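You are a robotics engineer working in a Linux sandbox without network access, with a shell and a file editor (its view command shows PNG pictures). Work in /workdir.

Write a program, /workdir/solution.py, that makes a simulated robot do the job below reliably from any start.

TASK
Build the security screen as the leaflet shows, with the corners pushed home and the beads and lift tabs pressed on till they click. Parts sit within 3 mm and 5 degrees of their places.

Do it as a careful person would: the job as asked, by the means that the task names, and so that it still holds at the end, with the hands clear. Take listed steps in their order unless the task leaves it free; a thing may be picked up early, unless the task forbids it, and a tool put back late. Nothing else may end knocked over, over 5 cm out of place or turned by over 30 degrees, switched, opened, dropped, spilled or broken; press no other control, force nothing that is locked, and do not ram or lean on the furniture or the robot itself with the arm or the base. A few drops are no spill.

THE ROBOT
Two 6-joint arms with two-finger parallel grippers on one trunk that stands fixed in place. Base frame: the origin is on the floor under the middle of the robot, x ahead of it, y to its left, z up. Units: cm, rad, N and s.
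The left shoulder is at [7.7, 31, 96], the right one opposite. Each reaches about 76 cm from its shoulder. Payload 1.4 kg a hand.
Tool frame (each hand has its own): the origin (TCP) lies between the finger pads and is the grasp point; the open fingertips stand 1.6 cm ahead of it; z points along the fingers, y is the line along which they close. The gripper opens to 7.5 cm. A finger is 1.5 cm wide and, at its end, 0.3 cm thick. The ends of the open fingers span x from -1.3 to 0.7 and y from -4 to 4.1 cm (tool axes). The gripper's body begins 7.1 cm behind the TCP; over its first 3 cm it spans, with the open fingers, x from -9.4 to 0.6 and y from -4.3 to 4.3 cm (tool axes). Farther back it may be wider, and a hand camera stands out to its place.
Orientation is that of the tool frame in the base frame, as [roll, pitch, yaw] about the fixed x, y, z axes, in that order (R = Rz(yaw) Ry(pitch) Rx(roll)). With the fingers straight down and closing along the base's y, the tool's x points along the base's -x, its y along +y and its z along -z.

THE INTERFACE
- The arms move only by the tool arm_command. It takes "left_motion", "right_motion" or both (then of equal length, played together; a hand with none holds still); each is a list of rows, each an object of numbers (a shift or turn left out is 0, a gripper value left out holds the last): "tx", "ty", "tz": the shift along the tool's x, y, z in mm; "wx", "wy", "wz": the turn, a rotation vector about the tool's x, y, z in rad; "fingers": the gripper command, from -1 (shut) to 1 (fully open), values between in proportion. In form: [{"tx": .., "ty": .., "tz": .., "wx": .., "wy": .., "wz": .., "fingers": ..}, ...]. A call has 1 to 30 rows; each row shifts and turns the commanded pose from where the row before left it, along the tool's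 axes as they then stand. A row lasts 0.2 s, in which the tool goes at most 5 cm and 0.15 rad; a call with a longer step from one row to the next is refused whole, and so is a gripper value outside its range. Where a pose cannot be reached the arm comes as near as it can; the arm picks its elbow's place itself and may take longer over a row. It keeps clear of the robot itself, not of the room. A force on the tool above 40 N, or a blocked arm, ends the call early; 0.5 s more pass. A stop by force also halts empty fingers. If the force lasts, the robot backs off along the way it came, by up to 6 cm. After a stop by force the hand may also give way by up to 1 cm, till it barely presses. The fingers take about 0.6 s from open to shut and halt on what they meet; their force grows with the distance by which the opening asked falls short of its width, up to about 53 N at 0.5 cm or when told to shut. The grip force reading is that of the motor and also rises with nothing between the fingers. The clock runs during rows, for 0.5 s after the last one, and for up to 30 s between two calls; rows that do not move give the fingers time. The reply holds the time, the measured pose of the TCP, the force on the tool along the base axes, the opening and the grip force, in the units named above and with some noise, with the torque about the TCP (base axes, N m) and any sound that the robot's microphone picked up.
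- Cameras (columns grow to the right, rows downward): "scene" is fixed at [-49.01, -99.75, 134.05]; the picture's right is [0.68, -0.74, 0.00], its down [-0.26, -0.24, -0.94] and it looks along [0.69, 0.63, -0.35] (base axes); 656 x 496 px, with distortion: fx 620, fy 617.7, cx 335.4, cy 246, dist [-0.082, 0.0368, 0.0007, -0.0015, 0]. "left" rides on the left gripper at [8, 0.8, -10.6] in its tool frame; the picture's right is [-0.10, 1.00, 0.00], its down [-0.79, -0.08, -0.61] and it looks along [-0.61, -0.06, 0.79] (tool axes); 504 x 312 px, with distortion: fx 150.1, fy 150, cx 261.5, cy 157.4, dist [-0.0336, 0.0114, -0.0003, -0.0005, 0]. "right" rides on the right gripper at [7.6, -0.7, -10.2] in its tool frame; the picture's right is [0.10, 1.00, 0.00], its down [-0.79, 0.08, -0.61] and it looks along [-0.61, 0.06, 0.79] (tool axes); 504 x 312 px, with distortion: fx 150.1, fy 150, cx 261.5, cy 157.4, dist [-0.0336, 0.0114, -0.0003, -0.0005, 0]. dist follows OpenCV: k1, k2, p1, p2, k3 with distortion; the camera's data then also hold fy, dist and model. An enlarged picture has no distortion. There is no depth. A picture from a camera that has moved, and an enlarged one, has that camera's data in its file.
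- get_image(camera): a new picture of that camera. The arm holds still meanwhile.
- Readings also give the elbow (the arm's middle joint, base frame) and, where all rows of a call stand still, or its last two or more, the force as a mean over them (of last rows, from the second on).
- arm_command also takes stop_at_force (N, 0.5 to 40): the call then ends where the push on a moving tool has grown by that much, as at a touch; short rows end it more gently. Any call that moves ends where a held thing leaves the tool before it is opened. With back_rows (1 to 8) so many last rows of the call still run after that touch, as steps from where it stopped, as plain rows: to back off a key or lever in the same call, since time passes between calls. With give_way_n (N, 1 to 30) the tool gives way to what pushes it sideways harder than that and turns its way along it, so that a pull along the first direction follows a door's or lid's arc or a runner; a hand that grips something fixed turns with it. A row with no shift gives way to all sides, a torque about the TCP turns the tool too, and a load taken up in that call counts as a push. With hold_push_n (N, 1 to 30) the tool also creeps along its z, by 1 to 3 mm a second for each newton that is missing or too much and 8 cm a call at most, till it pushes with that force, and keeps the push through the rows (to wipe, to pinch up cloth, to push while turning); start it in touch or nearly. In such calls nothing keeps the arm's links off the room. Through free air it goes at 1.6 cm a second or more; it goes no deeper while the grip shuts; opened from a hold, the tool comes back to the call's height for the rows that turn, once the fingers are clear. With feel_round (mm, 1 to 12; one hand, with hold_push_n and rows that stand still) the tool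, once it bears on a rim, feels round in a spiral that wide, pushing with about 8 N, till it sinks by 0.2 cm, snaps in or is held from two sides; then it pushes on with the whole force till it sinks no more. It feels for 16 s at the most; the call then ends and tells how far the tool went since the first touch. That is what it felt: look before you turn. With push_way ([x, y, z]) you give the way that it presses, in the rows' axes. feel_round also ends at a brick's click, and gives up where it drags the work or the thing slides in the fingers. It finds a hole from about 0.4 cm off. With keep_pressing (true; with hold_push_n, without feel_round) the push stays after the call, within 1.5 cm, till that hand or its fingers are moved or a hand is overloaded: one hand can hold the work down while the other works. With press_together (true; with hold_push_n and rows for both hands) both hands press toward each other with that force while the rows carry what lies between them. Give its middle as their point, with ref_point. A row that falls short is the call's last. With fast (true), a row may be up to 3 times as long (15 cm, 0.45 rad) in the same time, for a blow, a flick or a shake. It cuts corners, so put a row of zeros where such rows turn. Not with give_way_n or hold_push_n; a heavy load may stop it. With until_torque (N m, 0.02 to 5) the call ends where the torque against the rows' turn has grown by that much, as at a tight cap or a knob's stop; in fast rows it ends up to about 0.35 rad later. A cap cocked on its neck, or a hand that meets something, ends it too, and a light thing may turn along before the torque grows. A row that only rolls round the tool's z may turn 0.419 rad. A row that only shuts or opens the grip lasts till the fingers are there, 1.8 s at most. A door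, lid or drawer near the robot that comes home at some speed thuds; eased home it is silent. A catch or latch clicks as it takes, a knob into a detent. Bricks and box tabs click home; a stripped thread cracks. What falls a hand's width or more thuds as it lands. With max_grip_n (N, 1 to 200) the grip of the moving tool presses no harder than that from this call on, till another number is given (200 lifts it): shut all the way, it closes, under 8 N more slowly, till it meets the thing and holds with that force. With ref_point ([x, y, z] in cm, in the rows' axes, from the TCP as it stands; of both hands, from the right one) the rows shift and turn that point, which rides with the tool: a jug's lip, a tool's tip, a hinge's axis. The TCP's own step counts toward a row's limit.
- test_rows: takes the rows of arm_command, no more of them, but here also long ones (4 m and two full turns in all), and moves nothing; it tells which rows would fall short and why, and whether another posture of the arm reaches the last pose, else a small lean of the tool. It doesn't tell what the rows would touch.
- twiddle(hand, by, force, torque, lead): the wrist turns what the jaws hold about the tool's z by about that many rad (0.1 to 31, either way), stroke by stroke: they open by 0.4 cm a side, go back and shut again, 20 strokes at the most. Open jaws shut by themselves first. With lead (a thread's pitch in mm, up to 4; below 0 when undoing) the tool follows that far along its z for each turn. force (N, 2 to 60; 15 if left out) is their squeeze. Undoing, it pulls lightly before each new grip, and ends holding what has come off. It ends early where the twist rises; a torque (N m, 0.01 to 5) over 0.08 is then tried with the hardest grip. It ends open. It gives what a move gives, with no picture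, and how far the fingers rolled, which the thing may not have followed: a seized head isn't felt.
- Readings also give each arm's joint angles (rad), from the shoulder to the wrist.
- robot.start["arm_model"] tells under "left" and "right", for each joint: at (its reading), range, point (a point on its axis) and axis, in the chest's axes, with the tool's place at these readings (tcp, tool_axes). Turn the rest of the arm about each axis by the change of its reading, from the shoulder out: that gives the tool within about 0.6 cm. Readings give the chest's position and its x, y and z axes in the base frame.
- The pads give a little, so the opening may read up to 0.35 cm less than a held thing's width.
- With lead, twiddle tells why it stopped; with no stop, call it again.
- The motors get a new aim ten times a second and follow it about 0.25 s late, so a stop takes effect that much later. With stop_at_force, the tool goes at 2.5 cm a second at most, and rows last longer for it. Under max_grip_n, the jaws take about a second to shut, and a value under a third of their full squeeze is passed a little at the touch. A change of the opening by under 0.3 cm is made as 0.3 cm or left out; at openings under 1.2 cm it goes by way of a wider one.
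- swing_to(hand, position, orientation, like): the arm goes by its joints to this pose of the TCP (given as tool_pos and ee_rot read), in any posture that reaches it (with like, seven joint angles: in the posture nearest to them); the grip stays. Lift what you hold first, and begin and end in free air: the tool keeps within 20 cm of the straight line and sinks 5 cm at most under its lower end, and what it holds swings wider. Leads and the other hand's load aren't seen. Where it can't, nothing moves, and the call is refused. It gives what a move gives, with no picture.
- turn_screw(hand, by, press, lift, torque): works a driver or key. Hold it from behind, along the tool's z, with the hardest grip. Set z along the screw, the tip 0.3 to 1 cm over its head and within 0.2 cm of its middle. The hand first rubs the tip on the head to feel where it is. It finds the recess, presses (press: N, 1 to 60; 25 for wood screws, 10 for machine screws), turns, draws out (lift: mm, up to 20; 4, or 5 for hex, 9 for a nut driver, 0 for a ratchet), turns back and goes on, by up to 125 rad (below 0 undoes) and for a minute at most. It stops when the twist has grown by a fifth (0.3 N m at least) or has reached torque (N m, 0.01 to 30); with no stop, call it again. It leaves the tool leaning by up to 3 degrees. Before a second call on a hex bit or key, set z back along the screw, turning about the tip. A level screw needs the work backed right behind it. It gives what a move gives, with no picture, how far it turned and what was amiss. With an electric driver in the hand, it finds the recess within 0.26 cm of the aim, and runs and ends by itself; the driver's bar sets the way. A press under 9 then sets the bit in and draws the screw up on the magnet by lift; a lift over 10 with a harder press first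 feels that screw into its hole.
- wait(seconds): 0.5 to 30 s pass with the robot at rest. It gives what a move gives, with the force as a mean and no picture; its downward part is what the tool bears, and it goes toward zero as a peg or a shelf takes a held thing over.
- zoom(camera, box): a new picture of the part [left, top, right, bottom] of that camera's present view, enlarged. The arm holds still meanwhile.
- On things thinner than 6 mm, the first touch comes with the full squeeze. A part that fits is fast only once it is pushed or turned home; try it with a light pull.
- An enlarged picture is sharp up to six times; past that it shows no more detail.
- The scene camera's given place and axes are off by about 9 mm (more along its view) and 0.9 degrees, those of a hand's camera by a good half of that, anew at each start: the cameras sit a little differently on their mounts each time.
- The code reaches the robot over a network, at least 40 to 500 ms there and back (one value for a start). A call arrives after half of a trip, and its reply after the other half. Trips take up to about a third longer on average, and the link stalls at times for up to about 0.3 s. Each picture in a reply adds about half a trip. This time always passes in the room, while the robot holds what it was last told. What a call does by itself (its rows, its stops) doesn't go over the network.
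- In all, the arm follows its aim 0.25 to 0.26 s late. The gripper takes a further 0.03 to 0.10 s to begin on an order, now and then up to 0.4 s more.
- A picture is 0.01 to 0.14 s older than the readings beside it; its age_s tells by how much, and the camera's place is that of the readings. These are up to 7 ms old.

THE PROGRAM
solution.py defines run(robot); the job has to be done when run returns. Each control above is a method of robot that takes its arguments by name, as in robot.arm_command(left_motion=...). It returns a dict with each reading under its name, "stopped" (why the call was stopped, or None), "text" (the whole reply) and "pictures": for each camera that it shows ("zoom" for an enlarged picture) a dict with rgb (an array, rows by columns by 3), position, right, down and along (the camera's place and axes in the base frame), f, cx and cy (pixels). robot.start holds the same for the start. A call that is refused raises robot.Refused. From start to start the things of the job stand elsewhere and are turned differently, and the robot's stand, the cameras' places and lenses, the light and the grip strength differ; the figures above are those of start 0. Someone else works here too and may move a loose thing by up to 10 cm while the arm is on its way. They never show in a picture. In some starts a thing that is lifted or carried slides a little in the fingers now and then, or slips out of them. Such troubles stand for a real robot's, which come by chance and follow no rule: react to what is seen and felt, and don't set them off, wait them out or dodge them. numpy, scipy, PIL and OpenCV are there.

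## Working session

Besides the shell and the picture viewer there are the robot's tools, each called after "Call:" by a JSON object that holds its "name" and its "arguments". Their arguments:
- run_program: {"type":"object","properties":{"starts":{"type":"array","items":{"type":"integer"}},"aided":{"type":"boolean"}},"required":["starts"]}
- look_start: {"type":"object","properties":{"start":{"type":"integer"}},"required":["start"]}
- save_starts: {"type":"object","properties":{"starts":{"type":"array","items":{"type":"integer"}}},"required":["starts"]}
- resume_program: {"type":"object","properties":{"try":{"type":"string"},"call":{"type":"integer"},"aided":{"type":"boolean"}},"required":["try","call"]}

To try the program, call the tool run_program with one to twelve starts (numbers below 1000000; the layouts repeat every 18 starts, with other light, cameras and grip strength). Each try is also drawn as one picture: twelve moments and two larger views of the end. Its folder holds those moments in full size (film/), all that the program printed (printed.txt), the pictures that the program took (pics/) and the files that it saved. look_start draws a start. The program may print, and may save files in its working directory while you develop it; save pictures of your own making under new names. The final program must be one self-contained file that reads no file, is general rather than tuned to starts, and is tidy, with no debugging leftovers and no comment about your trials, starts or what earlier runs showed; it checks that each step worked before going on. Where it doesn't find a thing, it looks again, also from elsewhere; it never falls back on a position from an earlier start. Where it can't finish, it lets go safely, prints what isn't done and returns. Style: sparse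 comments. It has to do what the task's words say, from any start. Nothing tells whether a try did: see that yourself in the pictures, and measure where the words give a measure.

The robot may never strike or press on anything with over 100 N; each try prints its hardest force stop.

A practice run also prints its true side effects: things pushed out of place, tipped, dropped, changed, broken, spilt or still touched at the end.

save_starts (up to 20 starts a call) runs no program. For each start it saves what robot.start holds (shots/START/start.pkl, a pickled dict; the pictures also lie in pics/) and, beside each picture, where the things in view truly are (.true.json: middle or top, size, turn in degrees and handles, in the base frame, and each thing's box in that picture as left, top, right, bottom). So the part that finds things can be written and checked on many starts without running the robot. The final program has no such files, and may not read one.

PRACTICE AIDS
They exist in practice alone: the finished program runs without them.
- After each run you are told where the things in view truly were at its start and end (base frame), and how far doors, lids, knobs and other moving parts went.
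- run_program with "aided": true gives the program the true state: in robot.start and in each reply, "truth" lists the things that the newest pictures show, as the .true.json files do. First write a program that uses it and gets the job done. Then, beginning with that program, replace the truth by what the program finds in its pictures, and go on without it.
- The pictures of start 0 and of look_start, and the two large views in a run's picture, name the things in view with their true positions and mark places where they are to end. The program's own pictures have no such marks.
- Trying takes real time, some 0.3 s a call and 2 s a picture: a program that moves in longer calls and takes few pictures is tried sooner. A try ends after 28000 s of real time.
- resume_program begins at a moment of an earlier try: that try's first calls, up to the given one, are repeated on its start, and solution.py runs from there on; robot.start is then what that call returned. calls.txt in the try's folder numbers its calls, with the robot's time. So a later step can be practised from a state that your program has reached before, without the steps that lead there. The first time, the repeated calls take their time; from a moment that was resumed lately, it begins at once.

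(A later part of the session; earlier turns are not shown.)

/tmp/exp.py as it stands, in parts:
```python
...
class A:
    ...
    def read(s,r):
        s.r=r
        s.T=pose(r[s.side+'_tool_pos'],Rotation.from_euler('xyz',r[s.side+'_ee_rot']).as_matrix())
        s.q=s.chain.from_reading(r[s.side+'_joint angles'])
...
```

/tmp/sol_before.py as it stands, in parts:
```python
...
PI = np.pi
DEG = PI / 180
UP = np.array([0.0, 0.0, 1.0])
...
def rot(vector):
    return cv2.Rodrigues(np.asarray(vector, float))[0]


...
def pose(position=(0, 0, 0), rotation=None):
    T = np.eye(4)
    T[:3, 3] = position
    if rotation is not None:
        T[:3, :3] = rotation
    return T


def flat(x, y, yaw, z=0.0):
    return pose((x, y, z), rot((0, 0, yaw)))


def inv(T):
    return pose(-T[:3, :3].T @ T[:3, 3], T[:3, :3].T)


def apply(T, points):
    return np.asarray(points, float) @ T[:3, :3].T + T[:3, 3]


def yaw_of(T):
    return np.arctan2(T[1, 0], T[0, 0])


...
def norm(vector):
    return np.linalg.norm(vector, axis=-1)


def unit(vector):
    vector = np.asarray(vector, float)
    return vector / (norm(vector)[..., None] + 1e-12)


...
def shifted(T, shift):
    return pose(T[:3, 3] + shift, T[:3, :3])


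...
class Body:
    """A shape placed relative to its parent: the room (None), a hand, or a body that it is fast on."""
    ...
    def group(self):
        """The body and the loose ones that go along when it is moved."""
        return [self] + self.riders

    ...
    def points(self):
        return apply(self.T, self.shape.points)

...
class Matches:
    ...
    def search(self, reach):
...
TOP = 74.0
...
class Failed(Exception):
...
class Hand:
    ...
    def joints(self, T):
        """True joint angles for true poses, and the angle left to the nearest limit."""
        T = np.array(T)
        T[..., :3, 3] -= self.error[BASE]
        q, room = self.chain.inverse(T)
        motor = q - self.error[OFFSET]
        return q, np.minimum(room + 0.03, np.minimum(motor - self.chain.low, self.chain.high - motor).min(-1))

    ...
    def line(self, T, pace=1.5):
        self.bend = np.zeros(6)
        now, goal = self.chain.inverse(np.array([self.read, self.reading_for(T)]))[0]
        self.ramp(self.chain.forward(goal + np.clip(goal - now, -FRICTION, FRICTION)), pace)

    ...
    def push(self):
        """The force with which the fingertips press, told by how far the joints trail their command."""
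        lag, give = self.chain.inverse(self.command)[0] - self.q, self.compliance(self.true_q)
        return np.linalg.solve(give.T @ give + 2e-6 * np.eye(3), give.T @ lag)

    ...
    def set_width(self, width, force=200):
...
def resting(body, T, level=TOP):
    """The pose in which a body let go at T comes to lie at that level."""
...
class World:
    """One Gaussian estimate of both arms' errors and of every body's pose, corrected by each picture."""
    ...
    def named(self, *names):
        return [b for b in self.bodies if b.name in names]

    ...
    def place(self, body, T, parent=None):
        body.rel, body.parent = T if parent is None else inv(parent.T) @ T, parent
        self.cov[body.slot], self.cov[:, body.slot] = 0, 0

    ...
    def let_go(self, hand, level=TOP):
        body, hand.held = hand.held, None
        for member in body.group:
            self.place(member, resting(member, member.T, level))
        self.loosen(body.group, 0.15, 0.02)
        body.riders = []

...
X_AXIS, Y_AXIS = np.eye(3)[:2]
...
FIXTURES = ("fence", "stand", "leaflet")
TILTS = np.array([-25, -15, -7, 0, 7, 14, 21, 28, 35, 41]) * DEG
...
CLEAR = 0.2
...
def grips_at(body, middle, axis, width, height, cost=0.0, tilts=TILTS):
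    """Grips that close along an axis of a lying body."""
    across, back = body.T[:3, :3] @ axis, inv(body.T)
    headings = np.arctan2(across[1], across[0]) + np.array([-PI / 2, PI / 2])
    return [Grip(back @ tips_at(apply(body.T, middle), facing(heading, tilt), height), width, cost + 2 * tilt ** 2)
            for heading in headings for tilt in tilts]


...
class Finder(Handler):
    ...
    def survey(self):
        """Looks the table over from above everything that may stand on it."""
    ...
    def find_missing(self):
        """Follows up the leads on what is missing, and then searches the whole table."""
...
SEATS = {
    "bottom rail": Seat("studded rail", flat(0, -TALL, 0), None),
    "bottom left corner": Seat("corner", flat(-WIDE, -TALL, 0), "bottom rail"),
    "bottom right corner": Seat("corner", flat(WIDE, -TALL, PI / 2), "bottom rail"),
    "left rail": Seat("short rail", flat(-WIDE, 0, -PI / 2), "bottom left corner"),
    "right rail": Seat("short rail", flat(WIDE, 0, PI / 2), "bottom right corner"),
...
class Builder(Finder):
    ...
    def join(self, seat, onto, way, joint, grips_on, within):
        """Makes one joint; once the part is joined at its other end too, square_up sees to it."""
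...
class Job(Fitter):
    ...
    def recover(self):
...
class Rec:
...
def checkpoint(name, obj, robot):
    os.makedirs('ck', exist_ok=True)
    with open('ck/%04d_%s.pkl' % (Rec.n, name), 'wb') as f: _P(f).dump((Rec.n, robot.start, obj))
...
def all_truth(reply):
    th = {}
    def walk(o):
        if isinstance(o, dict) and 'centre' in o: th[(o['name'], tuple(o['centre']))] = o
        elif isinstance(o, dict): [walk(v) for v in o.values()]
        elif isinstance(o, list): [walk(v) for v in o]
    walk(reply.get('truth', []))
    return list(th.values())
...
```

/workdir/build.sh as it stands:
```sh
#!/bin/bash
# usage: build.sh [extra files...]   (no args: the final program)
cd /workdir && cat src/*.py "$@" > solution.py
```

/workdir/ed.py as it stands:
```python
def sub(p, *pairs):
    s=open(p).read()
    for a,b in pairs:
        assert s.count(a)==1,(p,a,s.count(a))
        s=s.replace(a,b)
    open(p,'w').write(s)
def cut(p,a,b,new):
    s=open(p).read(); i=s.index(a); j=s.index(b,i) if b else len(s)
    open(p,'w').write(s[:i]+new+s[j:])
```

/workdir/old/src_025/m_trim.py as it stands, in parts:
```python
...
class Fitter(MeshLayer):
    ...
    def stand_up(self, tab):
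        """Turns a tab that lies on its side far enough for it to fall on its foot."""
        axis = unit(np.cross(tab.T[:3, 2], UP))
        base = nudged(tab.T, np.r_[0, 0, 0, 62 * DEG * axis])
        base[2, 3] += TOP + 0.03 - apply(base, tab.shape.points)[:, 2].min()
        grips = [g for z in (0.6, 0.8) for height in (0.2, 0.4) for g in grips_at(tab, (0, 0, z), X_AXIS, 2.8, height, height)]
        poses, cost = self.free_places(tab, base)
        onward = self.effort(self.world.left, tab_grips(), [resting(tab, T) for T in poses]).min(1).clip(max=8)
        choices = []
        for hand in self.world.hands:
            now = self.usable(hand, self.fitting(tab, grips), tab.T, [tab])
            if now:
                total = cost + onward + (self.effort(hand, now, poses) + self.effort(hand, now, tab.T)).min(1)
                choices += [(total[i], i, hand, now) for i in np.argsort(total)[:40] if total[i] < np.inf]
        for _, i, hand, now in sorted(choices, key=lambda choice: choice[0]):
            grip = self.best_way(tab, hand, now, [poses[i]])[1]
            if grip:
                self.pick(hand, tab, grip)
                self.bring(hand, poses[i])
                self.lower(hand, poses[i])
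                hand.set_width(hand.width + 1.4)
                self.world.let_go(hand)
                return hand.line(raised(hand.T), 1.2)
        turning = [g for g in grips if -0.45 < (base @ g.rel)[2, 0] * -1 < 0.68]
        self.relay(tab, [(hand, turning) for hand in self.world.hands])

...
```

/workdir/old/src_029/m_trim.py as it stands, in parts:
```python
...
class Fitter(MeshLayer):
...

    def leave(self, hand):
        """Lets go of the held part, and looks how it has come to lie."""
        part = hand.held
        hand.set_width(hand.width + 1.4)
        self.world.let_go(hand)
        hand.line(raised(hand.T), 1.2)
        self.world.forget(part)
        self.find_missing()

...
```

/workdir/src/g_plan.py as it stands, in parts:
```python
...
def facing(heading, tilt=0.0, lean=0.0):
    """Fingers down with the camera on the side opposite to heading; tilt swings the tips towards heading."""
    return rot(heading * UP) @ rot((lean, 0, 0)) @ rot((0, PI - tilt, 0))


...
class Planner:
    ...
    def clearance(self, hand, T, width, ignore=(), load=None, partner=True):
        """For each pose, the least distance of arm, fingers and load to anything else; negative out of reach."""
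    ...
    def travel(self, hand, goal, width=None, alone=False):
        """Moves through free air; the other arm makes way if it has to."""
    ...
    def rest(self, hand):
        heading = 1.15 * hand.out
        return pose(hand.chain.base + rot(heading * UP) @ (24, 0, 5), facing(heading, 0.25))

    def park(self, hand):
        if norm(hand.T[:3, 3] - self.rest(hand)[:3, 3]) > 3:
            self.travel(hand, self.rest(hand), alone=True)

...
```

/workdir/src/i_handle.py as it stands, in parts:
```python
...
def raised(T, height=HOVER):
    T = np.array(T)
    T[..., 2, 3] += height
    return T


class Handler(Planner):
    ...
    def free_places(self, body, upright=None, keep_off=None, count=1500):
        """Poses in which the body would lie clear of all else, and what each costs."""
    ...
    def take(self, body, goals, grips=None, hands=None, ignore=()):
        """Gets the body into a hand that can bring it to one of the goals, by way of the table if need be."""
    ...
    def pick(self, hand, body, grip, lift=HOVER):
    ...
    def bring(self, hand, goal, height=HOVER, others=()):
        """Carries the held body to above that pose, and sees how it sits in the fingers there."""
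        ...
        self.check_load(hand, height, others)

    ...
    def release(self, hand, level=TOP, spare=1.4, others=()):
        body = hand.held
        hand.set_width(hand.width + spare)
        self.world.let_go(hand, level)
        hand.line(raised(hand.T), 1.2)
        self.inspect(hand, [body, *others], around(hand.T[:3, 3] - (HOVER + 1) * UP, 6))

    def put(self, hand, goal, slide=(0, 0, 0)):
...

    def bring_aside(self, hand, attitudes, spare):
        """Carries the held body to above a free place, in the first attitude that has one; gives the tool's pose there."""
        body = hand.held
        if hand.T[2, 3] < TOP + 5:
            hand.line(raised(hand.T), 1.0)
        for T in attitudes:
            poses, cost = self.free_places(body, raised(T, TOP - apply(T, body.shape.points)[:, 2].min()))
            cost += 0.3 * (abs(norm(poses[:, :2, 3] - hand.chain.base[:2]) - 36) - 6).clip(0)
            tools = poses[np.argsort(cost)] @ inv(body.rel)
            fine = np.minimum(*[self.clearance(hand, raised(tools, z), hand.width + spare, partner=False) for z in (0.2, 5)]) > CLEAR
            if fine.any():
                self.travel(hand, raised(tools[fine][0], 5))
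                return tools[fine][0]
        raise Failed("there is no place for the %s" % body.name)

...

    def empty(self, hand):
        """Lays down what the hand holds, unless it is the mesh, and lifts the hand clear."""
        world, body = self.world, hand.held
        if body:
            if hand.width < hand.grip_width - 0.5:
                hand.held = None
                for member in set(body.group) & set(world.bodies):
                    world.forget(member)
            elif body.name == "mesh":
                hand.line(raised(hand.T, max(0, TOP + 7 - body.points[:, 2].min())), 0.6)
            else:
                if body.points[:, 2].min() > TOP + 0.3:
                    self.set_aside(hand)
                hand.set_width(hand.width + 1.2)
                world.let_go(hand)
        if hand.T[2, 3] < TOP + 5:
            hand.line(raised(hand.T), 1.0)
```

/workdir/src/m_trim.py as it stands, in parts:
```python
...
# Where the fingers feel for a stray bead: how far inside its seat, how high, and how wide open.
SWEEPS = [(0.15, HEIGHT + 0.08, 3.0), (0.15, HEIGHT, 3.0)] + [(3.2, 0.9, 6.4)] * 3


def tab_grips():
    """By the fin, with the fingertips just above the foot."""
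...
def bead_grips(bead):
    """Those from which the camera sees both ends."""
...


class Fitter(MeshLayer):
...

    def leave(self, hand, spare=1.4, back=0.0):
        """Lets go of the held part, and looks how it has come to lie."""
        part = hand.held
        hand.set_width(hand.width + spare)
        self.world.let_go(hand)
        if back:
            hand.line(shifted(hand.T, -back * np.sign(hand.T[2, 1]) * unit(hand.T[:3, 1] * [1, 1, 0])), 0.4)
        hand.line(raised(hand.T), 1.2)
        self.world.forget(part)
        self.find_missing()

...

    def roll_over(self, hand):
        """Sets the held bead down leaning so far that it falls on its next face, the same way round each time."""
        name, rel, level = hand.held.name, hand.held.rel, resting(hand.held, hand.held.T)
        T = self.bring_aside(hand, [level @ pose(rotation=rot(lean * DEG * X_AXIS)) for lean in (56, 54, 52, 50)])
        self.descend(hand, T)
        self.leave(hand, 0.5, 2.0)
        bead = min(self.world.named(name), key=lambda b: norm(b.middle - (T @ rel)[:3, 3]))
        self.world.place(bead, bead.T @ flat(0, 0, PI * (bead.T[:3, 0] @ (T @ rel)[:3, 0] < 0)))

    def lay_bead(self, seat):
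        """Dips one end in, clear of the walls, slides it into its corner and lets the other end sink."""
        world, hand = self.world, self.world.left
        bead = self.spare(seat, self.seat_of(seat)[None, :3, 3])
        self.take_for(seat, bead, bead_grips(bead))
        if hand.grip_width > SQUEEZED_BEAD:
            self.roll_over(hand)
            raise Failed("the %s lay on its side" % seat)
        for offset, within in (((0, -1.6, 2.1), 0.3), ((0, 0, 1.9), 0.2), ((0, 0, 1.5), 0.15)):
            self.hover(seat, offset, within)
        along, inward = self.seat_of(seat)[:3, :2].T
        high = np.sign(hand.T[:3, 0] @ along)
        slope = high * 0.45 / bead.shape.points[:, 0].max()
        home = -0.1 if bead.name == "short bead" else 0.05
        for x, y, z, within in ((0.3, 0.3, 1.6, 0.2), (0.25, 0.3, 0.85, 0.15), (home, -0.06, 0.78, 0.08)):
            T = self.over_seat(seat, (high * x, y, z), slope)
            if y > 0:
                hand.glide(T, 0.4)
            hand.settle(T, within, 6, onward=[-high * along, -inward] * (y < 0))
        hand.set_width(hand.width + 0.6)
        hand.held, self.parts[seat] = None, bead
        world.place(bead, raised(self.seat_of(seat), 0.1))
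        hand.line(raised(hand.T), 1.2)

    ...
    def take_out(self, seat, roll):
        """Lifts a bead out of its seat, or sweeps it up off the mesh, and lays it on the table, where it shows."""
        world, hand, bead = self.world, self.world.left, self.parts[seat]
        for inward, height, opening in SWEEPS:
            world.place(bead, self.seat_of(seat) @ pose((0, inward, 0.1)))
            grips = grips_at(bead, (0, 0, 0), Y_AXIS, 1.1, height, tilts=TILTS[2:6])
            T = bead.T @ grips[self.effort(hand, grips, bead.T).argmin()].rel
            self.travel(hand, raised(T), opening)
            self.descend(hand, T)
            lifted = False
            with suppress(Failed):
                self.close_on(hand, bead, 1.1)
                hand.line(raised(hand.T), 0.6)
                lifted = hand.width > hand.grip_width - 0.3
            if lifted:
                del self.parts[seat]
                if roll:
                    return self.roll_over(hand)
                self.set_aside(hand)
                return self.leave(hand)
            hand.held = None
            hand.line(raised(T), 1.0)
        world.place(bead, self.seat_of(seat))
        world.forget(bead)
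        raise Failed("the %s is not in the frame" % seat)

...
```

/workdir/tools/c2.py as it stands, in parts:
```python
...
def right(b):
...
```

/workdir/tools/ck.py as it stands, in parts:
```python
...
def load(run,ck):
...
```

```bash
cd /workdir; cat src/g_plan.py; sed -n '/def hold/,/^class\|def zzz/p' src/f_world.py | head -70
```

```text
# ---------------------------------------------------------------- moving without touching

# Balls (x, y, z, radius) in tool axes that cover the hand, and dots on one finger.
HAND_BALLS = np.array([(x, y, -8.2, 1.9) for x in (-8.4, -5.7, -3, -0.3) for y in (-3.1, 0, 3.1)]
                      + [(-4.4, 0, z, 3.6) for z in (-11.5, -14.5, -17.5)] + [(-8.6, 0, -10.5, 2.2)]
                      + [(x, 0, -12, 1.6) for x in (0.5, 3, 5.5)] + [(8.7, 0, -11.6, 2.9)])
FINGER_DOTS = np.array([(x, y, z, radius) for z, outer, back, count, radius in (
    (1.6, 0.27, -0.57, 3, 0), (1.0, 0.38, -1.1, 3, 0), (0.3, 0.5, -1.7, 4, 0), (-1.1, 0.75, -2.9, 4, 0.1),
    (-3, 1.5, -4.5, 4, 0.3), (-4.7, 2.2, -6.2, 4, 0.4), (-6.2, 2.2, -9.5, 5, 0.5))
    for x in np.linspace(back, 0.57, count) for y in (0, outer)])
ARMS_APART = 6.3  # the robot lets its arms come no closer
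DROOP = 0.15  # how far the mesh may hang down from the fingers
ROBOT = Body("robot", np.eye(4), Shape(box((-9, 16.8), (-47, 47), (78.5, 85.5), False),
                                       box((-9, 3), (-5, 5), (85, 190), False)))
UNSEEN = [Body("stand", ORIGIN, Shape(box((20, 99), (-80, 80), (70, 91.5), False))),
          Body("leaflet", ORIGIN, Shape(box((66, 99), (-45, 45), (70, 101), False)))]


def facing(heading, tilt=0.0, lean=0.0):
    """Fingers down with the camera on the side opposite to heading; tilt swings the tips towards heading."""
    return rot(heading * UP) @ rot((lean, 0, 0)) @ rot((0, PI - tilt, 0))


def carry(T, dots):
    world = np.einsum("nij,kj->nki", T[:, :3, :3], dots[:, :3]) + T[:, None, :3, 3]
    return np.concatenate([world, np.tile(dots[:, 3:], (len(T), 1, 1))], -1)


def finger_dots(width):
    return np.vstack([(FINGER_DOTS + [0, width / 2, 0, 0]) * [1, side, 1, 1] for side in (-1, 1)])


def arm_balls(hand, q, T):
    chain = hand.chain
    out = np.c_[np.cos(q[:, 0]), np.sin(q[:, 0]), np.zeros(len(q))]

    def towards(angle):
        return np.sin(angle)[:, None] * out + np.cos(angle)[:, None] * UP

    shoulder = chain.base + chain.shoulder * out
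    elbow = shoulder + chain.upper * towards(q[:, 1])
    wrist = elbow + chain.fore * towards(q[:, 1] + q[:, 2] + chain.crook)
    pitch = q[:, 1:4].sum(1)
    motor = wrist + chain.neck * towards(pitch) + 6.3 * towards(pitch - PI / 2)
    centres = [*np.linspace(shoulder, elbow, 5), *np.linspace(elbow, wrist, 6)[1:], motor]
    links = np.concatenate([np.stack(centres, 1), np.full((len(q), len(centres), 1), 4.8)], -1)
    return np.concatenate([links, carry(T, HAND_BALLS)], 1)


def gap_to(balls, bodies, horizon=4.0):
    """For each set of balls, the least distance to the bodies (up to horizon)."""
    flat_balls = balls.reshape(-1, 4)
    gaps = np.full(len(flat_balls), horizon)
    low, high = (flat_balls[:, :3] + sign * (flat_balls[:, 3:] + horizon) for sign in (-1, 1))
    for body in bodies:
        points = body.points
        near = np.flatnonzero(low[:, 2] < points[:, 2].max())
        near = near[((low[near] < points.max(0)) & (high[near] > points.min(0))).all(1)]
        if len(near):
            gap = body.shape.gap(apply(inv(body.T), flat_balls[near, :3])) - flat_balls[near, 3]
            standing = body.name in ("mesh", "leaflet") and np.ptp(points[:, 2]) > 8
            gaps[near] = np.minimum(gaps[near], gap - 0.8 * standing)
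    return gaps.reshape(balls.shape[:2]).min(1)


class Planner:
    def __init__(self, world):
        self.world = world
        self.random = np.random.default_rng(0)

    def load_dots(self, body, rel):
        """Dots, in tool axes, on a body and its riders when it is held at rel."""
        back = rel @ inv(body.T)
        dots = np.vstack([apply(back @ b.T, b.shape.dots) for b in body.group])
        return np.c_[dots, DROOP * norm(dots) * (body.name == "mesh")]

    def clearance(self, hand, T, width, ignore=(), load=None, partner=True):
        """For each pose, the least distance of arm, fingers and load to anything else; negative out of reach."""
        T = np.array(T).reshape(-1, 4, 4)
        q, room = hand.joints(T)
        result, fine = np.full(len(T), -9.0), room > 0.02
        if not fine.any():
            return result
        q, T = q[fine], T[fine]
        dots = finger_dots(width) if load is None else np.vstack([finger_dots(width), load])
        arm = arm_balls(hand, q, T)
        balls = np.concatenate([arm[:, 3:], carry(T, dots)], 1)
        bodies = [b for b in self.world.bodies if b not in ignore and b.parent is not hand]
        bodies += [space for space in UNSEEN if not self.world.named(space.name)]
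        height = balls[..., 2] - np.where(balls[..., 3] > 0, balls[..., 3], -0.4) - TOP
        gaps = np.minimum(gap_to(balls, bodies + [ROBOT]), height.min(1))
        theirs = arm[:, :4]
        gaps = np.minimum(gaps, (norm(arm[:, 11:, None, :3] - theirs[:, None, :, :3]) - 8).min((1, 2)))
        other = self.world.other(hand)
        theirs = np.array([(*other.chain.base + (2, 0, 2), 5.5)])
        if partner:
            tips = np.array([(x, s * other.width / 2, z, r) for s in (-1, 1) for x, z, r in ((0, 0, 1.8), (-2, -4, 3.5))])
            theirs = np.vstack([arm_balls(other, other.true_q[None], other.T[None])[0], carry(other.T[None], tips)[0]])
        mine = np.concatenate([arm[:, 3:], carry(T, dots[::5] * [1, 1, 1, 0])], 1).reshape(-1, 4)
        apart = cdist(mine[:, :3], theirs[:, :3]) - mine[:, 3:] - theirs[:, 3]
        gaps = np.minimum(gaps, 3 * (apart.reshape(len(T), -1).min(1) - ARMS_APART))
        result[fine] = gaps
        return result

    def coordinates(self, hand, T):
        """A pose as base yaw, wrist radius, fingertip height, hand pitch, swing and roll."""
        q = hand.chain.inverse(T)[0]
        radius = norm((apply(T, hand.chain.wrist) - hand.chain.base)[:2])
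        return np.array([q[0], radius, T[2, 3], q[1:4].sum(), q[4], q[5]])

    def sweep(self, hand, knots):
        pieces = []
        for a, b in zip(knots, knots[1:]):
            count = int(norm((b - a) * [50, 1, 1, 25, 20, 14]) / 1.2) + 1
            pieces.append(np.linspace(a, b, count + 1)[1:])
        u = np.vstack(pieces)
        T = np.tile(np.eye(4), (len(u), 1, 1))
        T[:, :3, :3] = (Rotation.from_euler("ZYX", u[:, [0, 3, 4]]) * Rotation.from_euler("Z", u[:, 5:])).as_matrix()
        wrist = hand.chain.base[:2] + u[:, 1:2] * np.c_[np.cos(u[:, 0]), np.sin(u[:, 0])]
        T[:, :2, 3] = wrist - (T[:, :3, :3] @ hand.chain.wrist)[:, :2]
        T[:, 2, 3] = u[:, 2]
        return T

    def route(self, hand, goal, width, partner=True):
        load = self.load_dots(hand.held, hand.held.rel) if hand.held else None
        ends = self.clearance(hand, [hand.T, goal], width, load=load, partner=partner)
        if ends[1] < 0:
            return None
        a, b = self.coordinates(hand, hand.T), self.coordinates(hand, goal)
        for attempt in range(400):
            spread = np.array([0.3, 9, 9, 0.4, 0.3, 0.5]) * min(1.5, attempt / 25)
            vias = [a + (b - a) * share + spread * self.random.normal(size=6) * [1, 1, 0, 1, 1, 1]
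                    + [0, 0, spread[2] * self.random.uniform(0.5, 2.5), -spread[3] / 2, 0, 0]
                    for share in ((0.5,), (0.1, 0.9))[attempt % 2]]
            path = self.sweep(hand, [a, *vias, b])
            index = np.arange(len(path))
            wanted = np.minimum(1.5, np.minimum(ends[0] + 0.15 * index, ends[1] + 0.15 * index[::-1]) - 0.25)
            wanted[2:] = np.maximum(wanted[2:], -1 + 0.15 * index[2:]).clip(max=np.maximum(wanted[2:], 0))
            if hand.joints(path[2:])[1].min(initial=1) > 0.02 and all(
                    (self.clearance(hand, path[k::3], width, load=load, partner=partner) >= wanted[k::3]).all()
                    for k in range(min(3, len(path)))):
                return path
        return None

    def travel(self, hand, goal, width=None, alone=False):
        """Moves through free air; the other arm makes way if it has to."""
        self.world.age()
        if hand.out_of_step:
            hand.catch_up()
        if width is not None and width < hand.width - 2:
            hand.set_width(width)
        widest = max(hand.width, width or 0)
        path = self.route(hand, goal, widest)
        other = self.world.other(hand)
        if path is None and not other.held and not alone:
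            self.park(other)
            path = self.route(hand, goal, widest)
        if path is None:
            raise Failed("no free way for the %s arm" % hand.side)
        hand.follow([*path[2:-2:3], goal], 4.8, width)
        hand.catch_up()

    def rest(self, hand):
        heading = 1.15 * hand.out
        return pose(hand.chain.base + rot(heading * UP) @ (24, 0, 5), facing(heading, 0.25))

    def park(self, hand):
        if norm(hand.T[:3, 3] - self.rest(hand)[:3, 3]) > 3:
            self.travel(hand, self.rest(hand), alone=True)

    def vantage(self, hand, points, shun=(), face=UP):
        """Moves to where the camera has a clear view of those points, away from the shunned camera places."""
        world, points = self.world, np.array(points)
        centre, lens = points.mean(0), inv(hand.T) @ hand.camera
        bearing = np.arctan2(*(centre - hand.chain.base)[1::-1])
        blinds = world.named("mesh", "leaflet") + world.screens(hand)[2:4] + world.screens(hand)[5:]
        choices = []
        for turn, slant, distance, aside, swing in itertools.product(
                (0, -0.5, 0.5, -1.1, 1.1, -1.6, 1.6), (0.1, 0.35, 0.6, 0.85, 1.0), (19, 24, 30, 38, 46, 54),
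                (-0.05, 0.15, 0.35), (0, -0.6, 0.6)):
            R = facing(bearing + turn + swing, slant - aside)
            eye = centre - distance * facing(bearing + turn, slant)[:, 2]
            T = pose(eye - R @ lens[:3, 3], R)
            local = apply(inv(T @ lens), points)
            rays = local / np.maximum(local[:, 2:], 1)
            seen = (abs(rays[:, 0]) < 1.3) & (rays[:, 1] > -0.95) & (rays[:, 1] < -0.08 + 1.2 * (abs(rays[:, 0]) - 0.45).clip(0))
            cost = 0.012 * distance - 1.2 * unit(eye - centre) @ face + 0.05 * abs(turn) + self.random.uniform(0, 0.08)
            cost += 0.15 * (abs(swing) + (aside < 0)) + sum(norm(eye - place) < 12 for place in shun)
            choices.append((cost - 2 * seen.mean(), cost, T, rays, local[:, 2], seen))
        load = self.load_dots(hand.held, hand.held.rel) if hand.held else None
        poses = np.array([choice[2] for choice in choices])
        free = (self.clearance(hand, poses, OPEN, load=load, partner=bool(world.other(hand).held)) > 2) & (poses[:, 2, 3] > TOP + 6)
        free &= hand.joints(poses)[0][:, 2] > hand.chain.low[2] + 0.17
        best = sorted((choice for choice, fine in zip(choices, free) if fine), key=lambda choice: choice[0])[:40]
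        best.sort(key=lambda c: c[1] - 2 * (c[5] & (trace(c[2] @ lens, c[3], blinds) > c[4] - 1)).mean())
        for choice in best[:8]:
            if self.route(hand, choice[2], OPEN, bool(world.other(hand).held)) is not None:
                return self.travel(hand, choice[2], None if hand.held else OPEN)
        raise Failed("the %s camera gets no view" % hand.side)
    def hold(self, hand, body):
        hand.held = body
        for member in body.group:
            self.place(member, member.T, hand)
        self.loosen(body.group, 0.09, 0.015)

    def let_go(self, hand, level=TOP):
        body, hand.held = hand.held, None
        for member in body.group:
            self.place(member, resting(member, member.T, level))
        self.loosen(body.group, 0.15, 0.02)
        body.riders = []

    def screens(self, hand):
        other = self.other(hand)
        return hand.covers + other.covers + [hand.palm, other.palm, other.boom]

    def shoot(self, hand, points=None, most=3.6):
        """A picture from the hand's camera, enlarged to show those points."""
        lens = self.robot.start["pictures"][hand.side]
        size = np.array(lens["rgb"].shape[1::-1], float)
        low, high = np.zeros(2), size
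        if points is not None:
            local = apply(inv(hand.camera), points)
            xy = local[:, :2] / np.maximum(local[:, 2:], 1)
            square = np.minimum((xy ** 2).sum(1, keepdims=True), 3)
            bent = xy * (1 + lens["dist"][0] * square + lens["dist"][1] * square ** 2)
            pixels = np.clip(bent * lens["f"] + [lens["cx"], lens["cy"]], 0, size)
            span = size * np.clip(((np.ptp(pixels, axis=0) + 24) / size).max(), 1 / most, 1)
            low = np.clip((pixels.min(0) + pixels.max(0) - span) / 2, 0, size - span)
            high = low + span
        return self.zoom(hand, np.r_[low, high])

    def zoom(self, hand, corners):
        reply = self.robot.zoom(camera=hand.side, box=[int(round(v)) for v in corners])
        return Picture(reply["pictures"]["zoom"])

    def look(self, hand, *subjects, wide=True):
        hand.calm()
        self.pictures = [self.shoot(hand, points) for points in [None] * wide + list(subjects)]
        if self.bodies:
            self.fit(hand, self.pictures)

    def age(self):
        """The arms' unexplained slack fades as they move."""
        for hand in self.hands:
            keep = np.exp(-norm(hand.q - hand.looked_from) / 0.5)
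            index = np.arange(len(self.cov))[hand.slot][SLACK]
            self.cov[index] *= keep
            self.cov[:, index] *= keep
            self.cov[index, index] += (1.02 - keep ** 2) * ARM_SPREAD[SLACK] ** 2
            hand.error[SLACK] *= keep
            hand.looked_from = hand.q
            hand.update()

    def jacobian(self, hand, matches, sensitivity):
        J = np.zeros((len(matches.point), len(self.cov)))
        J[:, hand.slot] = -matches.twist_gain(ORIGIN) @ sensitivity[hand][1]
        for index in np.unique(matches.owner):
            body, rows = matches.bodies[index], matches.owner == index
            body = body.parent if body.fast else body
            if body.slot:
                J[rows, body.slot] = matches.twist_gain(body.T)[rows] @ np.kron(np.eye(2), body.T[:3, :3])
            if body.parent:
                J[rows, body.parent.slot] += matches.twist_gain(ORIGIN)[rows] @ sensitivity[body.parent][0]
        return J

    def fit(self, hand, pictures, bodies=None, screens=None):
        self.age()
        bodies = self.bodies if bodies is None else bodies
```

```bash
cd /workdir; python3 - <<'E'
import re,glob
src=''.join(open(f).read() for f in sorted(glob.glob('src/*.py')))
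def show(name):
    m=re.search(r'^( *)(def|class) %s\b.*\n(?:(?:\1 +.*|)\n)*'%name,src,re.M); print(m.group(0).rstrip(),'\n')
for n in 'resting Body spare find_missing place doubt loosen forget'.split(): show(n)
E
cat tools/m3; cat exp/inject.py; cat exp/steps.py; cat tools/ck.py
```

```text
def resting(body, T, level=TOP):
    """The pose in which a body let go at T comes to lie at that level."""
    axis = np.argmax(abs(T[2, :3]))
    up = T[:3, axis] * np.sign(T[2, axis])
    R = rot(unit(np.cross(up, UP)) * np.arccos(min(up[2], 1))) @ T[:3, :3]
    position = apply(T, body.shape.middle) - R @ body.shape.middle
    return pose((*position[:2], level - (body.shape.points @ R[2]).min()), R) 

class Body:
    """A shape placed relative to its parent: the room (None), a hand, or a body that it is fast on."""

    def __init__(self, name, rel, shape=None, parent=None):
        self.name, self.rel, self.parent = name, rel, parent
        self.shape = shape or SHAPES[name]
        self.paint = PAINT.get(name, UNKNOWN)
        self.slot, self.riders = None, []

    @property
    def T(self):
        return self.rel if self.parent is None else self.parent.T @ self.rel

    @property
    def fast(self):
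        return isinstance(self.parent, Body)

    @property
    def group(self):
        """The body and the loose ones that go along when it is moved."""
        return [self] + self.riders

    @property
    def points(self):
        return apply(self.T, self.shape.points)

    @property
    def middle(self):
        return apply(self.T, self.shape.middle) 

    def spare(self, seat, near):
        loose = [b for b in self.world.named(SEATS[seat].part) if b not in self.parts.values()]
        return min(loose, key=lambda b: cKDTree(near[:, :2]).query(b.middle[:2])[0]
                   + 3 * cKDTree(self.reserved[:, :2]).query(b.middle[:2])[0] - 300 * b.T[2, 2]) 

    def find_missing(self):
        """Follows up the leads on what is missing, and then searches the whole table."""
        world, visits = self.world, []
        while wanted := {PAINT[name] for name in self.missing()}:
            if len(visits) == 30:
                raise Failed("the %s can't be found" % self.missing()[0])
            leads = np.reshape([spot for paint, spot in world.leads if paint in wanted], (-1, 3))
            if world.named("fence"):
                leads = leads[self.on_table(leads)]
            spots = np.vstack([leads, grid((36, 61, 24), (-45, 46, 30), TOP)])
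            promise = (cdist(spots, leads) < 6) @ (0.97 ** np.arange(len(leads))[::-1]) + 0.1
            spot = spots[np.argmax(promise * 0.25 ** sum(norm(spots - visited) < 8 for visited, _ in visits))]
            eyes = [eye for visited, eye in visits if norm(spot - visited) < 8]
            hand = world.left if spot[1] > (0, -20, 20)[len(eyes) % 3] else world.right
            self.vantage(hand, np.vstack([leads[norm(leads - spot) < 10], around(spot, 12)]), eyes)
            self.scan(hand, len(eyes) % 2 == 0)
            visits.append((spot, hand.camera[:3, 3]))
        world.leads = [] 

    def place(self, body, T, parent=None):
        body.rel, body.parent = T if parent is None else inv(parent.T) @ T, parent
        self.cov[body.slot], self.cov[:, body.slot] = 0, 0 

    def doubt(self, bodies, shift, turn, lying=True):
        """Allows for the bodies having moved as one. Lying bodies can only slide and spin."""
        spread = np.diag([shift, shift, 0, 0, 0, turn] if lying else [shift] * 3 + [turn] * 3)
        centre = bodies[0].parent.T[:3, 3] if bodies[0].parent else np.mean([b.middle for b in bodies], axis=0)
        effect = np.zeros((len(self.cov), 6))
        for body in bodies:
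            lever = np.eye(6)
            lever[:3, 3:] = np.cross(np.eye(3), body.T[:3, 3] - centre).T
            effect[body.slot] = np.kron(np.eye(2), body.T[:3, :3].T) @ lever @ spread
        self.cov += effect @ effect.T 

    def loosen(self, bodies, shift, turn):
        """Allows for loosely joined bodies having moved, together and each for itself."""
        for some in [bodies] + [[body] for body in bodies]:
            self.doubt(some, shift, turn) 

    def forget(self, body):
        self.bodies.remove(body)
        self.leads.append((body.paint, body.middle)) 

#!/bin/bash
cd /workdir; a=(); b=(); i=0; for r in "$@"; do if ((i++%2)); then a+=($r); else b+=($r); fi; done
(timeout 570 python3 tools/m3.py "${a[@]}" 2>&1 | tail -14 > /tmp/o1 &  timeout 570 python3 tools/m3.py "${b[@]}" 2>&1 | tail -14 > /tmp/o2; wait); cat /tmp/o1 /tmp/o2 | sed -E 's/ +/ /g; s/could not be gripped where it lay/RAKE/g' | cut -c1-330

# drills for the recovery code (practice only)
_drill = {}
_take_for = Job.take_for
def take_for(self, seat, *a):
    _take_for(self, seat, *a)
    if seat == 'top bead' and not _drill and int(abs(self.world.robot.start['left_tool_pos'][0]) * 100 + 0.5) % 3 == 0:
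        _drill['done'] = 1; log('DRILL'); self.world.left.grip_width += 0.1
Job.take_for = take_for

class Enough(Exception): pass
_perform, _run = Job.perform, run
def perform(self, step, *seat):
    n = Rec.n; i = self.steps().index((step, *seat)); robot = self.world.robot
    if Rec.n > 3000 or time.process_time() > 2500 or _S["fails"] > 12: raise Enough()
    if not _S.get('found'):
        self.find_missing(); _S['found'] = 1; checkpoint('found', self, robot)
        robot.get_image(camera='scene'); tell_truth(robot, *self.world.bodies)
    log('=== STEP', i, step.__name__, seat, 'cpu %.0f' % time.process_time())
    try: _perform(self, step, *seat)
    except Failed as e:
        log('FAILED', i, e); _S['fails'] += 1; checkpoint('fail', self, robot); raise
    except Exception:
        log(traceback.format_exc()); checkpoint('crash', self, robot); raise
    if Rec.n > n: report(self); checkpoint('s%d' % (i + 1), self, robot)
Job.perform = perform
_S = {'fails': 0}
def run(robot):
    try: _run(Rec(robot)); log('END cpu %.0f' % time.process_time())
    except Enough: print('enough')
    except Exception: log(traceback.format_exc()); print(traceback.format_exc()[-300:])
exec(open('/workdir/mock.py').read())
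def load(run,ck):
    "Job from a checkpoint, on the mock robot"
    class R: pass
    r=R(); b=load_checkpoint(f'/workdir/runs/{run}/ck/{ck}*',r); m=Mock(r.start); b.world.robot=m
    for h in b.world.hands: h.robot=m; m.T[h.side]=h.command=h.read; m.w[h.side]=h.width; h.clicked=h.swaying=False
    return b
```

```bash
cd /workdir; cat > /tmp/meet.py <<'E'
exec(open('/workdir/tools/ck.py').read())
job=load('031_start95','found'); w=job.world; left,right=w.hands
keep=list(w.bodies); 
w.bodies=[b for b in keep if b.name in FIXTURES]
quarter=lambda s: pose((0,0,0.6),rot(s*PI/2*X_AXIS))@pose((0,0,-0.6))
res=[]
class Fake: pass
for s,k1,k2,x,y,z,yaw,lean in itertools.product((-1,1),(0,1),(0,1),(34,40,46),(-8,0,8),(14,20),np.arange(-180,180,20),(0,-20,20)):
    M=flat(x,y,yaw*DEG,TOP+z)@pose(rotation=rot(lean*DEG*X_AXIS))
    worst=[]
    for name in ('short bead','black bead'):
        bead=Body(name,pose(TOP*UP)); end=bead.shape.points[:,0].max()-2.0
        give,get=[grips_at(bead,(p,0,0),Y_AXIS,1.1,0.25,tilts=[0])[k] for p,k in((end,k1),(-end,k2))]
        TL=M@quarter(s)@give.rel; TR=M@get.rel
        ql,rl=left.joints(np.array([TL,TL@pose((0,0,-5))])); qr,rr=right.joints(np.array([TR,raised(TR)]))
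        room=min(rl.min(),rr.min())
        if room<0.15: break
        left.T,left.true_q,left.width=TL,ql[0],1.1
        c=job.clearance(right,[TR,raised(TR)],2.5); c2=job.clearance(left,[TL,TL@pose((0,0,-5))],3,partner=False)
        worst.append((room,c.min(),c2.min()))
    else:
        r=np.min(worst,0); res.append((min(r[0]*8,r[1],r[2]),*r,s,k1,k2,x,y,z,yaw,lean))
res.sort(reverse=True)
for r in res[:14]: print(np.round(r,2))
print(len(res))
E
timeout 560 python3 /tmp/meet.py 2>&1 | tail -20
```

```text
Traceback (most recent call last):
  File "/tmp/meet.py", line 2, in <module>
    job=load('031_start95','found'); w=job.world; left,right=w.hands
  File "<string>", line 5, in load
  File "/workdir/harness.py", line 40, in load_checkpoint
    u = _U(open(glob.glob(path)[0], 'rb')); u.robot = robot
                ~~~~~~~~~~~~~~~^^^
IndexError: list index out of range
```

```bash
cd /workdir; ls runs/*/ck/found* | head -30; cat tools/m3.py | head -30
```

```text
"mock of the whole job from 'found' checkpoints: m3.py [-v] RUN..."
exec(open('/workdir/tools/ck.py').read())
V='-v' in sys.argv; _log=log; cnt={}
def log(*a):
    cnt[a[0]]=cnt.get(a[0],0)+1
    if V and not a[0].startswith('  '): _log(*a)
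    if 'mesh plan' in a[0]: print(a[1].round(),round(a[3]),a[4],end='; ')
    if 'OUT OF' in a[0]: print('OOR',end=' ')
for run in [a for a in sys.argv[1:] if a!='-v']:
    b=load(run,'*found'); cnt.clear(); Rec.t=0; t0=time.process_time(); print(run,b.bench[:2,3].round(),'' if b.world.named('leaflet') else 'NO LEAFLET',end=' ')
    i=fails=0
    while i<len(b.steps()) and fails<5:
        f,*a=b.steps()[i]
        try: b.find_missing(); f(*a); i+=1
        except Failed as e:
            print('| F',i,e,end=' '); fails+=1
            if V: traceback.print_exc(limit=-5)
            try: b.recover()
            except Failed as e: print('RF',e,end=' ')
    print('=> step',i,'t %.0f cpu %.0f relays %d standups %d'%(Rec.t,time.process_time()-t0,cnt.get('relay',0),cnt.get('stand_up',0)),flush=True)ls: cannot access 'runs/*/ck/found*': No such file or directory
```

```bash
cd /workdir; ./build.sh; sed -i "s/'found')/'*found')/" /tmp/meet.py; timeout 560 python3 /tmp/meet.py 2>&1 | tail -20
```

```text
[  2.55   0.32   4.     4.    -1.     0.     1.    34.     0.    14.   -20.    20.  ]
[  2.21   0.28   4.     4.    -1.     0.     1.    34.    -8.    20.   -20.    20.  ]
[  2.21   0.28   4.     4.    -1.     0.     1.    34.    -8.    14.   -20.    20.  ]
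[   1.48    0.19    4.      4.      1.      0.      1.     34.     -8.     20.   -180.    -20.  ]
[   1.48    0.19    4.      1.48    1.      0.      1.     34.     -8.     14.   -180.    -20.  ]
[   1.22    0.25    4.      1.22    1.      0.      1.     34.     -8.     14.   -160.    -20.  ]
[-1.59  0.26 -1.59  4.   -1.    0.    0.   40.   -8.   14.    0.    0.  ]
[-1.59  0.25 -1.59  4.   -1.    0.    0.   46.   -8.   14.    0.    0.  ]
[-1.59  0.17 -1.59  4.   -1.    0.    0.   34.   -8.   20.    0.    0.  ]
[-1.59  0.57 -1.59  4.   -1.    0.    0.   34.    0.   14.   20.   20.  ]
[-1.59  0.46 -1.59  4.   -1.    0.    0.   40.    0.   14.   20.   20.  ]
[-1.59  0.4  -1.59  4.   -1.    0.    0.   40.    8.   14.   20.   20.  ]
[-1.59  0.4  -1.59  4.   -1.    0.    0.   34.    8.   14.   20.   20.  ]
[-1.59  0.33 -1.59  4.   -1.    0.    0.   34.    0.   20.   20.   20.  ]
82
```

```bash
cd /workdir; sed -i 's/itertools.product((-1,1),(0,1),(0,1),(34,40,46),(-8,0,8),(14,20),np.arange(-180,180,20),(0,-20,20))/itertools.product((-1,1),(0,),(1,),(30,34,38,42),(-8,-4,0,4),(12,18),np.r_[-50:31:10,140:221:10],(-35,-25,25,35))/' /tmp/meet.py; timeout 560 python3 /tmp/meet.py 2>&1 | tail -20
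```

```text
[  3.36   0.42   4.     4.    -1.     0.     1.    30.    -8.    18.   -20.    25.  ]
[  3.27   0.41   3.84   4.    -1.     0.     1.    30.    -4.    18.   -20.    25.  ]
[  3.24   0.49   3.24   4.    -1.     0.     1.    30.    -4.    18.   -20.    35.  ]
[  3.24   0.42   3.24   4.    -1.     0.     1.    30.    -8.    18.   -20.    35.  ]
[  3.23   0.4    3.43   4.    -1.     0.     1.    34.     0.    12.   -20.    25.  ]
[  3.03   0.38   3.44   3.79   1.     0.     1.    30.    -8.    18.   190.   -35.  ]
[  2.98   0.37   3.39   4.    -1.     0.     1.    30.     4.    18.   -10.    25.  ]
[  2.98   0.37   3.24   4.    -1.     0.     1.    30.     4.    18.   -10.    35.  ]
[  2.83   0.35   4.     4.    -1.     0.     1.    34.    -4.    18.   -20.    25.  ]
[  2.83   0.35   3.43   4.    -1.     0.     1.    34.    -4.    12.   -20.    25.  ]
[  2.79   0.42   2.79   4.    -1.     0.     1.    30.     0.    18.   -20.    35.  ]
[  2.77   0.42   2.77   4.    -1.     0.     1.    34.     0.    12.   -20.    35.  ]
[  2.77   0.35   2.77   4.    -1.     0.     1.    34.    -4.    12.   -20.    35.  ]
[  2.77   0.4    2.77   4.    -1.     0.     1.    30.     0.    18.   -20.    25.  ]
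125
```

```bash
cd /workdir; python3 - <<'E'
exec(open('ed.py').read())
cut('src/m_trim.py','    def roll_over(self, hand):','    def lay_bead(self, seat):','''    def roll_over(self, bead):
        """Lays down the held bead and passes it from hand to hand, which turns it on to its next face,
        the same way round each time."""
        world, left, right = self.world, self.world.left, self.world.right
        self.set_aside(left)
        self.release(left)
        end = (bead.shape.points[:, 0].max() - 2) * X_AXIS
        giving = grips_at(bead, end, Y_AXIS, 1.1, 0.25, tilts=TILTS[2:5])[:3]
        taking = grips_at(bead, -end, Y_AXIS, 1.1, 0.25, tilts=[0])[1]
        self.take(bead, [MEETING @ QUARTER_TURN], giving, [left])
        self.bring(left, MEETING @ QUARTER_TURN, 0)
        world.place(bead, bead.T @ inv(QUARTER_TURN), left)
        self.pick(right, bead, taking, lift=0)
        left.held = None
        left.set_width(3.0)
        left.line(left.T @ pose(-4 * UP))
        self.park(left)
        self.set_aside(right)
        self.release(right)
        self.park(right)

''')
sub('src/m_trim.py',
 ('''            self.roll_over(hand)
            raise''','''            self.roll_over(bead)
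            raise'''),
 ('return self.roll_over(hand)','return self.roll_over(bead)'),
 ('''SWEEPS = [''','''SWEEPS = ['''),
 ('''+ [(3.2, 0.9, 6.4)] * 3
''','''+ [(3.2, 0.9, 6.4)] * 3
MEETING = flat(32, -3, -20 * DEG, TOP + 15) @ pose(rotation=rot(25 * DEG * X_AXIS))  # where both hands reach a bead
QUARTER_TURN = pose((0, -0.6, 0.6), rot(-PI / 2 * X_AXIS))
'''),
 ('''    def leave(self, hand, spare=1.4, back=0.0):''','''    def leave(self, hand):'''),
 ('''        hand.set_width(hand.width + spare)
        self.world.let_go(hand)
        if back:
            hand.line(shifted(hand.T, -back * np.sign(hand.T[2, 1]) * unit(hand.T[:3, 1] * [1, 1, 0])), 0.4)
''','''        hand.set_width(hand.width + 1.4)
        self.world.let_go(hand)
'''))
cut('src/i_handle.py','    def bring_aside(self','    def empty(self, hand):','''    def place_aside(self, hand):
        """The tool's pose that has the held body lying in a free place."""
        body = hand.held
        for T in (resting(body, body.T), resting(body, pose(rotation=facing(0)) @ body.rel), body.T):
            poses, cost = self.free_places(body, raised(T, TOP - apply(T, body.shape.points)[:, 2].min()))
            cost += 0.3 * (abs(norm(poses[:, :2, 3] - hand.chain.base[:2]) - 36) - 6).clip(0)
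            tools = poses[np.argsort(cost)] @ inv(body.rel)
            gaps = [self.clearance(hand, raised(tools, z), hand.width + 1.5, partner=False) for z in (0.2, 5)]
            for tool in tools[np.minimum(*gaps) > CLEAR]:
                return tool
        raise Failed("there is no place for the %s" % body.name)

    def set_aside(self, hand):
        """Lowers the held body on to a free place until it is felt to rest."""
        if hand.T[2, 3] < TOP + 5:
            hand.line(raised(hand.T), 1.0)
        T = self.place_aside(hand)
        self.travel(hand, raised(T, 5))
        for height in np.arange(2.5, -1.1, -0.4):
            hand.line(raised(T, height), 0.8)
            if hand.push[2] < -3 and hand.T[2, 3] > T[2, 3] + height + 0.3:
                break

''')
E
python3 - <<'E'
import numpy as np,cv2
R=cv2.Rodrigues(np.array([-np.pi/2,0,0]))[0]; print(np.array([0,0,.6])-R@[0,0,.6])
E
cat > exp/roll.py <<'E'

# drill: roll beads over
def _bead_truth(job, bead, tag):
    th = [t for t in all_truth(job.world.robot.last) if 'bead' in t['name']]
    if th:
        t = min(th, key=lambda t: norm(np.array(t['centre']) - bead.middle))
        log('TRUTH', tag, t['centre'], t['yaw'], t['tilt'], 'mine', bead.middle, round(yaw_of(bead.T) / DEG))
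def drill(job):
    world = job.world; hand = world.left
    for k, name in enumerate(['brown bead'] * 3 + ['short bead'] * 3):
        if Rec.n > 1000: return
        try:
            job.find_missing(); bead = world.named(name)[0]
            goals = [raised(job.site @ SEATS['bottom bead'].place, 0.6) @ flat(0, 0, turn) for turn in (0, PI)]
            goal = job.take(bead, goals, bead_grips(bead), [hand])[1]
            log('ROLL', name, 'width', hand.grip_width)
            job.roll_over(bead)
            _bead_truth(job, bead, 'after')
        except Failed as e:
            log('FAILED', e); checkpoint('fail', job, world.robot)
            try: job.recover()
            except Failed as e: log('FAILED', e)
def run(robot):
    robot = Rec(robot); job = Job(World(robot))
    job.survey()
    for _ in range(4):
        try: job.find_missing(); break
        except Failed as e: log('FAILED', e)
    checkpoint('found', job, robot)
    drill(job)
E
./build.sh; cat > /tmp/mr.py <<'E'
exec(open('/workdir/tools/ck.py').read())
exec(open('/workdir/exp/roll.py').read())
_bead_truth=lambda *a:None; checkpoint=lambda *a:None
_l=log
def log(*a):
    if a[0] in('ROLL','FAILED','relay'): print(*a[:3],end=' | ')
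for r in sys.argv[1:]:
    job=load(r,'*found'); Rec.n=0; drill(job); print()
E
timeout 560 python3 /tmp/mr.py 031_start95 031_start85 035_start121 2>&1 | tail -20
```

```text
[ 0.  -0.6  0.6]
relay <brown bead [ 63.2 -15.7]> [[left,[..34]],[left,[..34]]] | ROLL brown bead width | relay <brown bead [55.5  8. ]> [[left,[grip(w1.1 c0.0 at [8.8 0.  1.9] tilt -7),grip(w1.1 c0.0 at [8.7 0.  1.8] tilt 0),grip(w1.1 c0.0 at [8.6 0.  1.9] tilt 7)]]] | relay <brown bead [ 57.3 -22.5]> [[left,[..34]],[left,[..34]]] | ROLL brown bead width | relay <brown bead [58.3  4.6]> [[left,[grip(w1.1 c0.0 at [ 8.8 -0.   1.9] tilt -7),grip(w1.1 c0.0 at [ 8.7 -0.   1.8] tilt 0),grip(w1.1 c0.0 at [ 8.6 -0.   1.9] tilt 7)]]] | relay <brown bead [ 57.9 -20.7]> [[left,[..34]],[left,[..34]]] | ROLL brown bead width | relay <brown bead [55.3  5.8]> [[left,[grip(w1.1 c0.0 at [8.8 0.  1.9] tilt -7),grip(w1.1 c0.0 at [8.7 0.  1.8] tilt 0),grip(w1.1 c0.0 at [8.6 0.  1.9] tilt 7)]]] | ROLL short bead width | relay <short bead [38.8 -8.4]> [[left,[grip(w1.1 c0.0 at [ 6.5 -0.   1.9] tilt -7),grip(w1.1 c0.0 at [ 6.4 -0.   1.8] tilt -0),grip(w1.1 c0.0 at [ 6.3 -0.   1.9] tilt 7)]]] | relay <short bead [ 60.7 -18.2]> [[left,[..35]],[left,[..35]]] | ROLL short bead width | relay <short bead [ 38.1 -20.3]> [[left,[..35]],[left,[..35]]] | ROLL short bead width | 
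relay <brown bead [ 52.1 -19.7]> [[left,[..34]],[left,[..34]]] | ROLL brown bead width | relay <brown bead [51.3 60.8]> [[left,[grip(w1.1 c0.0 at [ 8.8 -0.   1.9] tilt -7),grip(w1.1 c0.0 at [ 8.7 -0.   1.8] tilt 0),grip(w1.1 c0.0 at [ 8.6 -0.   1.9] tilt 7)]]] | relay <brown bead [ 45.  -18.7]> [[left,[..34]],[left,[..34]]] | ROLL brown bead width | relay <brown bead [ 44.9 -14.1]> [[left,[grip(w1.1 c0.0 at [ 8.8 -0.   1.9] tilt -7),grip(w1.1 c0.0 at [ 8.7 -0.   1.8] tilt 0),grip(w1.1 c0.0 at [ 8.6 -0.   1.9] tilt 7)]]] | relay <brown bead [ 36.4 -21.7]> [[left,[..34]],[left,[..34]]] | relay <brown bead [ 45.6 -17.6]> [[left,[..34]],[left,[..34]]] | ROLL brown bead width | relay <brown bead [29.7 54.2]> [[left,[grip(w1.1 c0.0 at [ 8.8 -0.   1.9] tilt -7),grip(w1.1 c0.0 at [ 8.7 -0.   1.8] tilt -0),grip(w1.1 c0.0 at [ 8.6 -0.   1.9] tilt 7)]]] | ROLL short bead width | relay <short bead [25.9  0.5]> [[left,[grip(w1.1 c0.0 at [6.5 0.  1.9] tilt -7),grip(w1.1 c0.0 at [6.4 0.  1.8] tilt -0),grip(w1.1 c0.0 at [6.3 0.  1.9] tilt 7)]]] | ROLL short bead width | relay <short bead [48.9 61.9]> [[left,[grip(w1.1 c0.0 at [6.5 0.  1.9] tilt -7),grip(w1.1 c0.0 at [6.4 0.  1.8] tilt 0),grip(w1.1 c0.0 at [6.3 0.  1.9] tilt 7)]]] | ROLL short bead width | relay <short bead [49.9 62.1]> [[left,[grip(w1.1 c0.0 at [ 6.5 -0.   1.9] tilt -7),grip(w1.1 c0.0 at [ 6.4 -0.   1.8] tilt -0),grip(w1.1 c0.0 at [ 6.3 -0.   1.9] tilt 7)]]] | 
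relay <brown bead [ 52.1 -19.7]> [[left,[..34]],[left,[..34]]] | ROLL brown bead width | relay <brown bead [47.9 62.9]> [[left,[grip(w1.1 c0.0 at [ 8.8 -0.   1.9] tilt -7),grip(w1.1 c0.0 at [ 8.7 -0.   1.8] tilt 0),grip(w1.1 c0.0 at [ 8.6 -0.   1.9] tilt 7)]]] | relay <brown bead [ 42.8 -21.2]> [[left,[..34]],[left,[..34]]] | ROLL brown bead width | relay <brown bead [ 50.7 -12.5]> [[left,[grip(w1.1 c0.0 at [ 8.8 -0.   1.9] tilt -7),grip(w1.1 c0.0 at [ 8.7 -0.   1.8] tilt -0),grip(w1.1 c0.0 at [ 8.6 -0.   1.9] tilt 7)]]] | relay <brown bead [ 39.4 -22.2]> [[left,[..34]],[left,[..34]]] | ROLL brown bead width | relay <brown bead [51.4 60.7]> [[left,[grip(w1.1 c0.0 at [8.8 0.  1.9] tilt -7),grip(w1.1 c0.0 at [8.7 0.  1.8] tilt -0),grip(w1.1 c0.0 at [8.6 0.  1.9] tilt 7)]]] | ROLL short bead width | ROLL short bead width | relay <short bead [50.1 60.5]> [[left,[grip(w1.1 c0.0 at [ 6.5 -0.   1.9] tilt -7),grip(w1.1 c0.0 at [ 6.4 -0.   1.8] tilt 0),grip(w1.1 c0.0 at [ 6.3 -0.   1.9] tilt 7)]]] | ROLL short bead width | 
```

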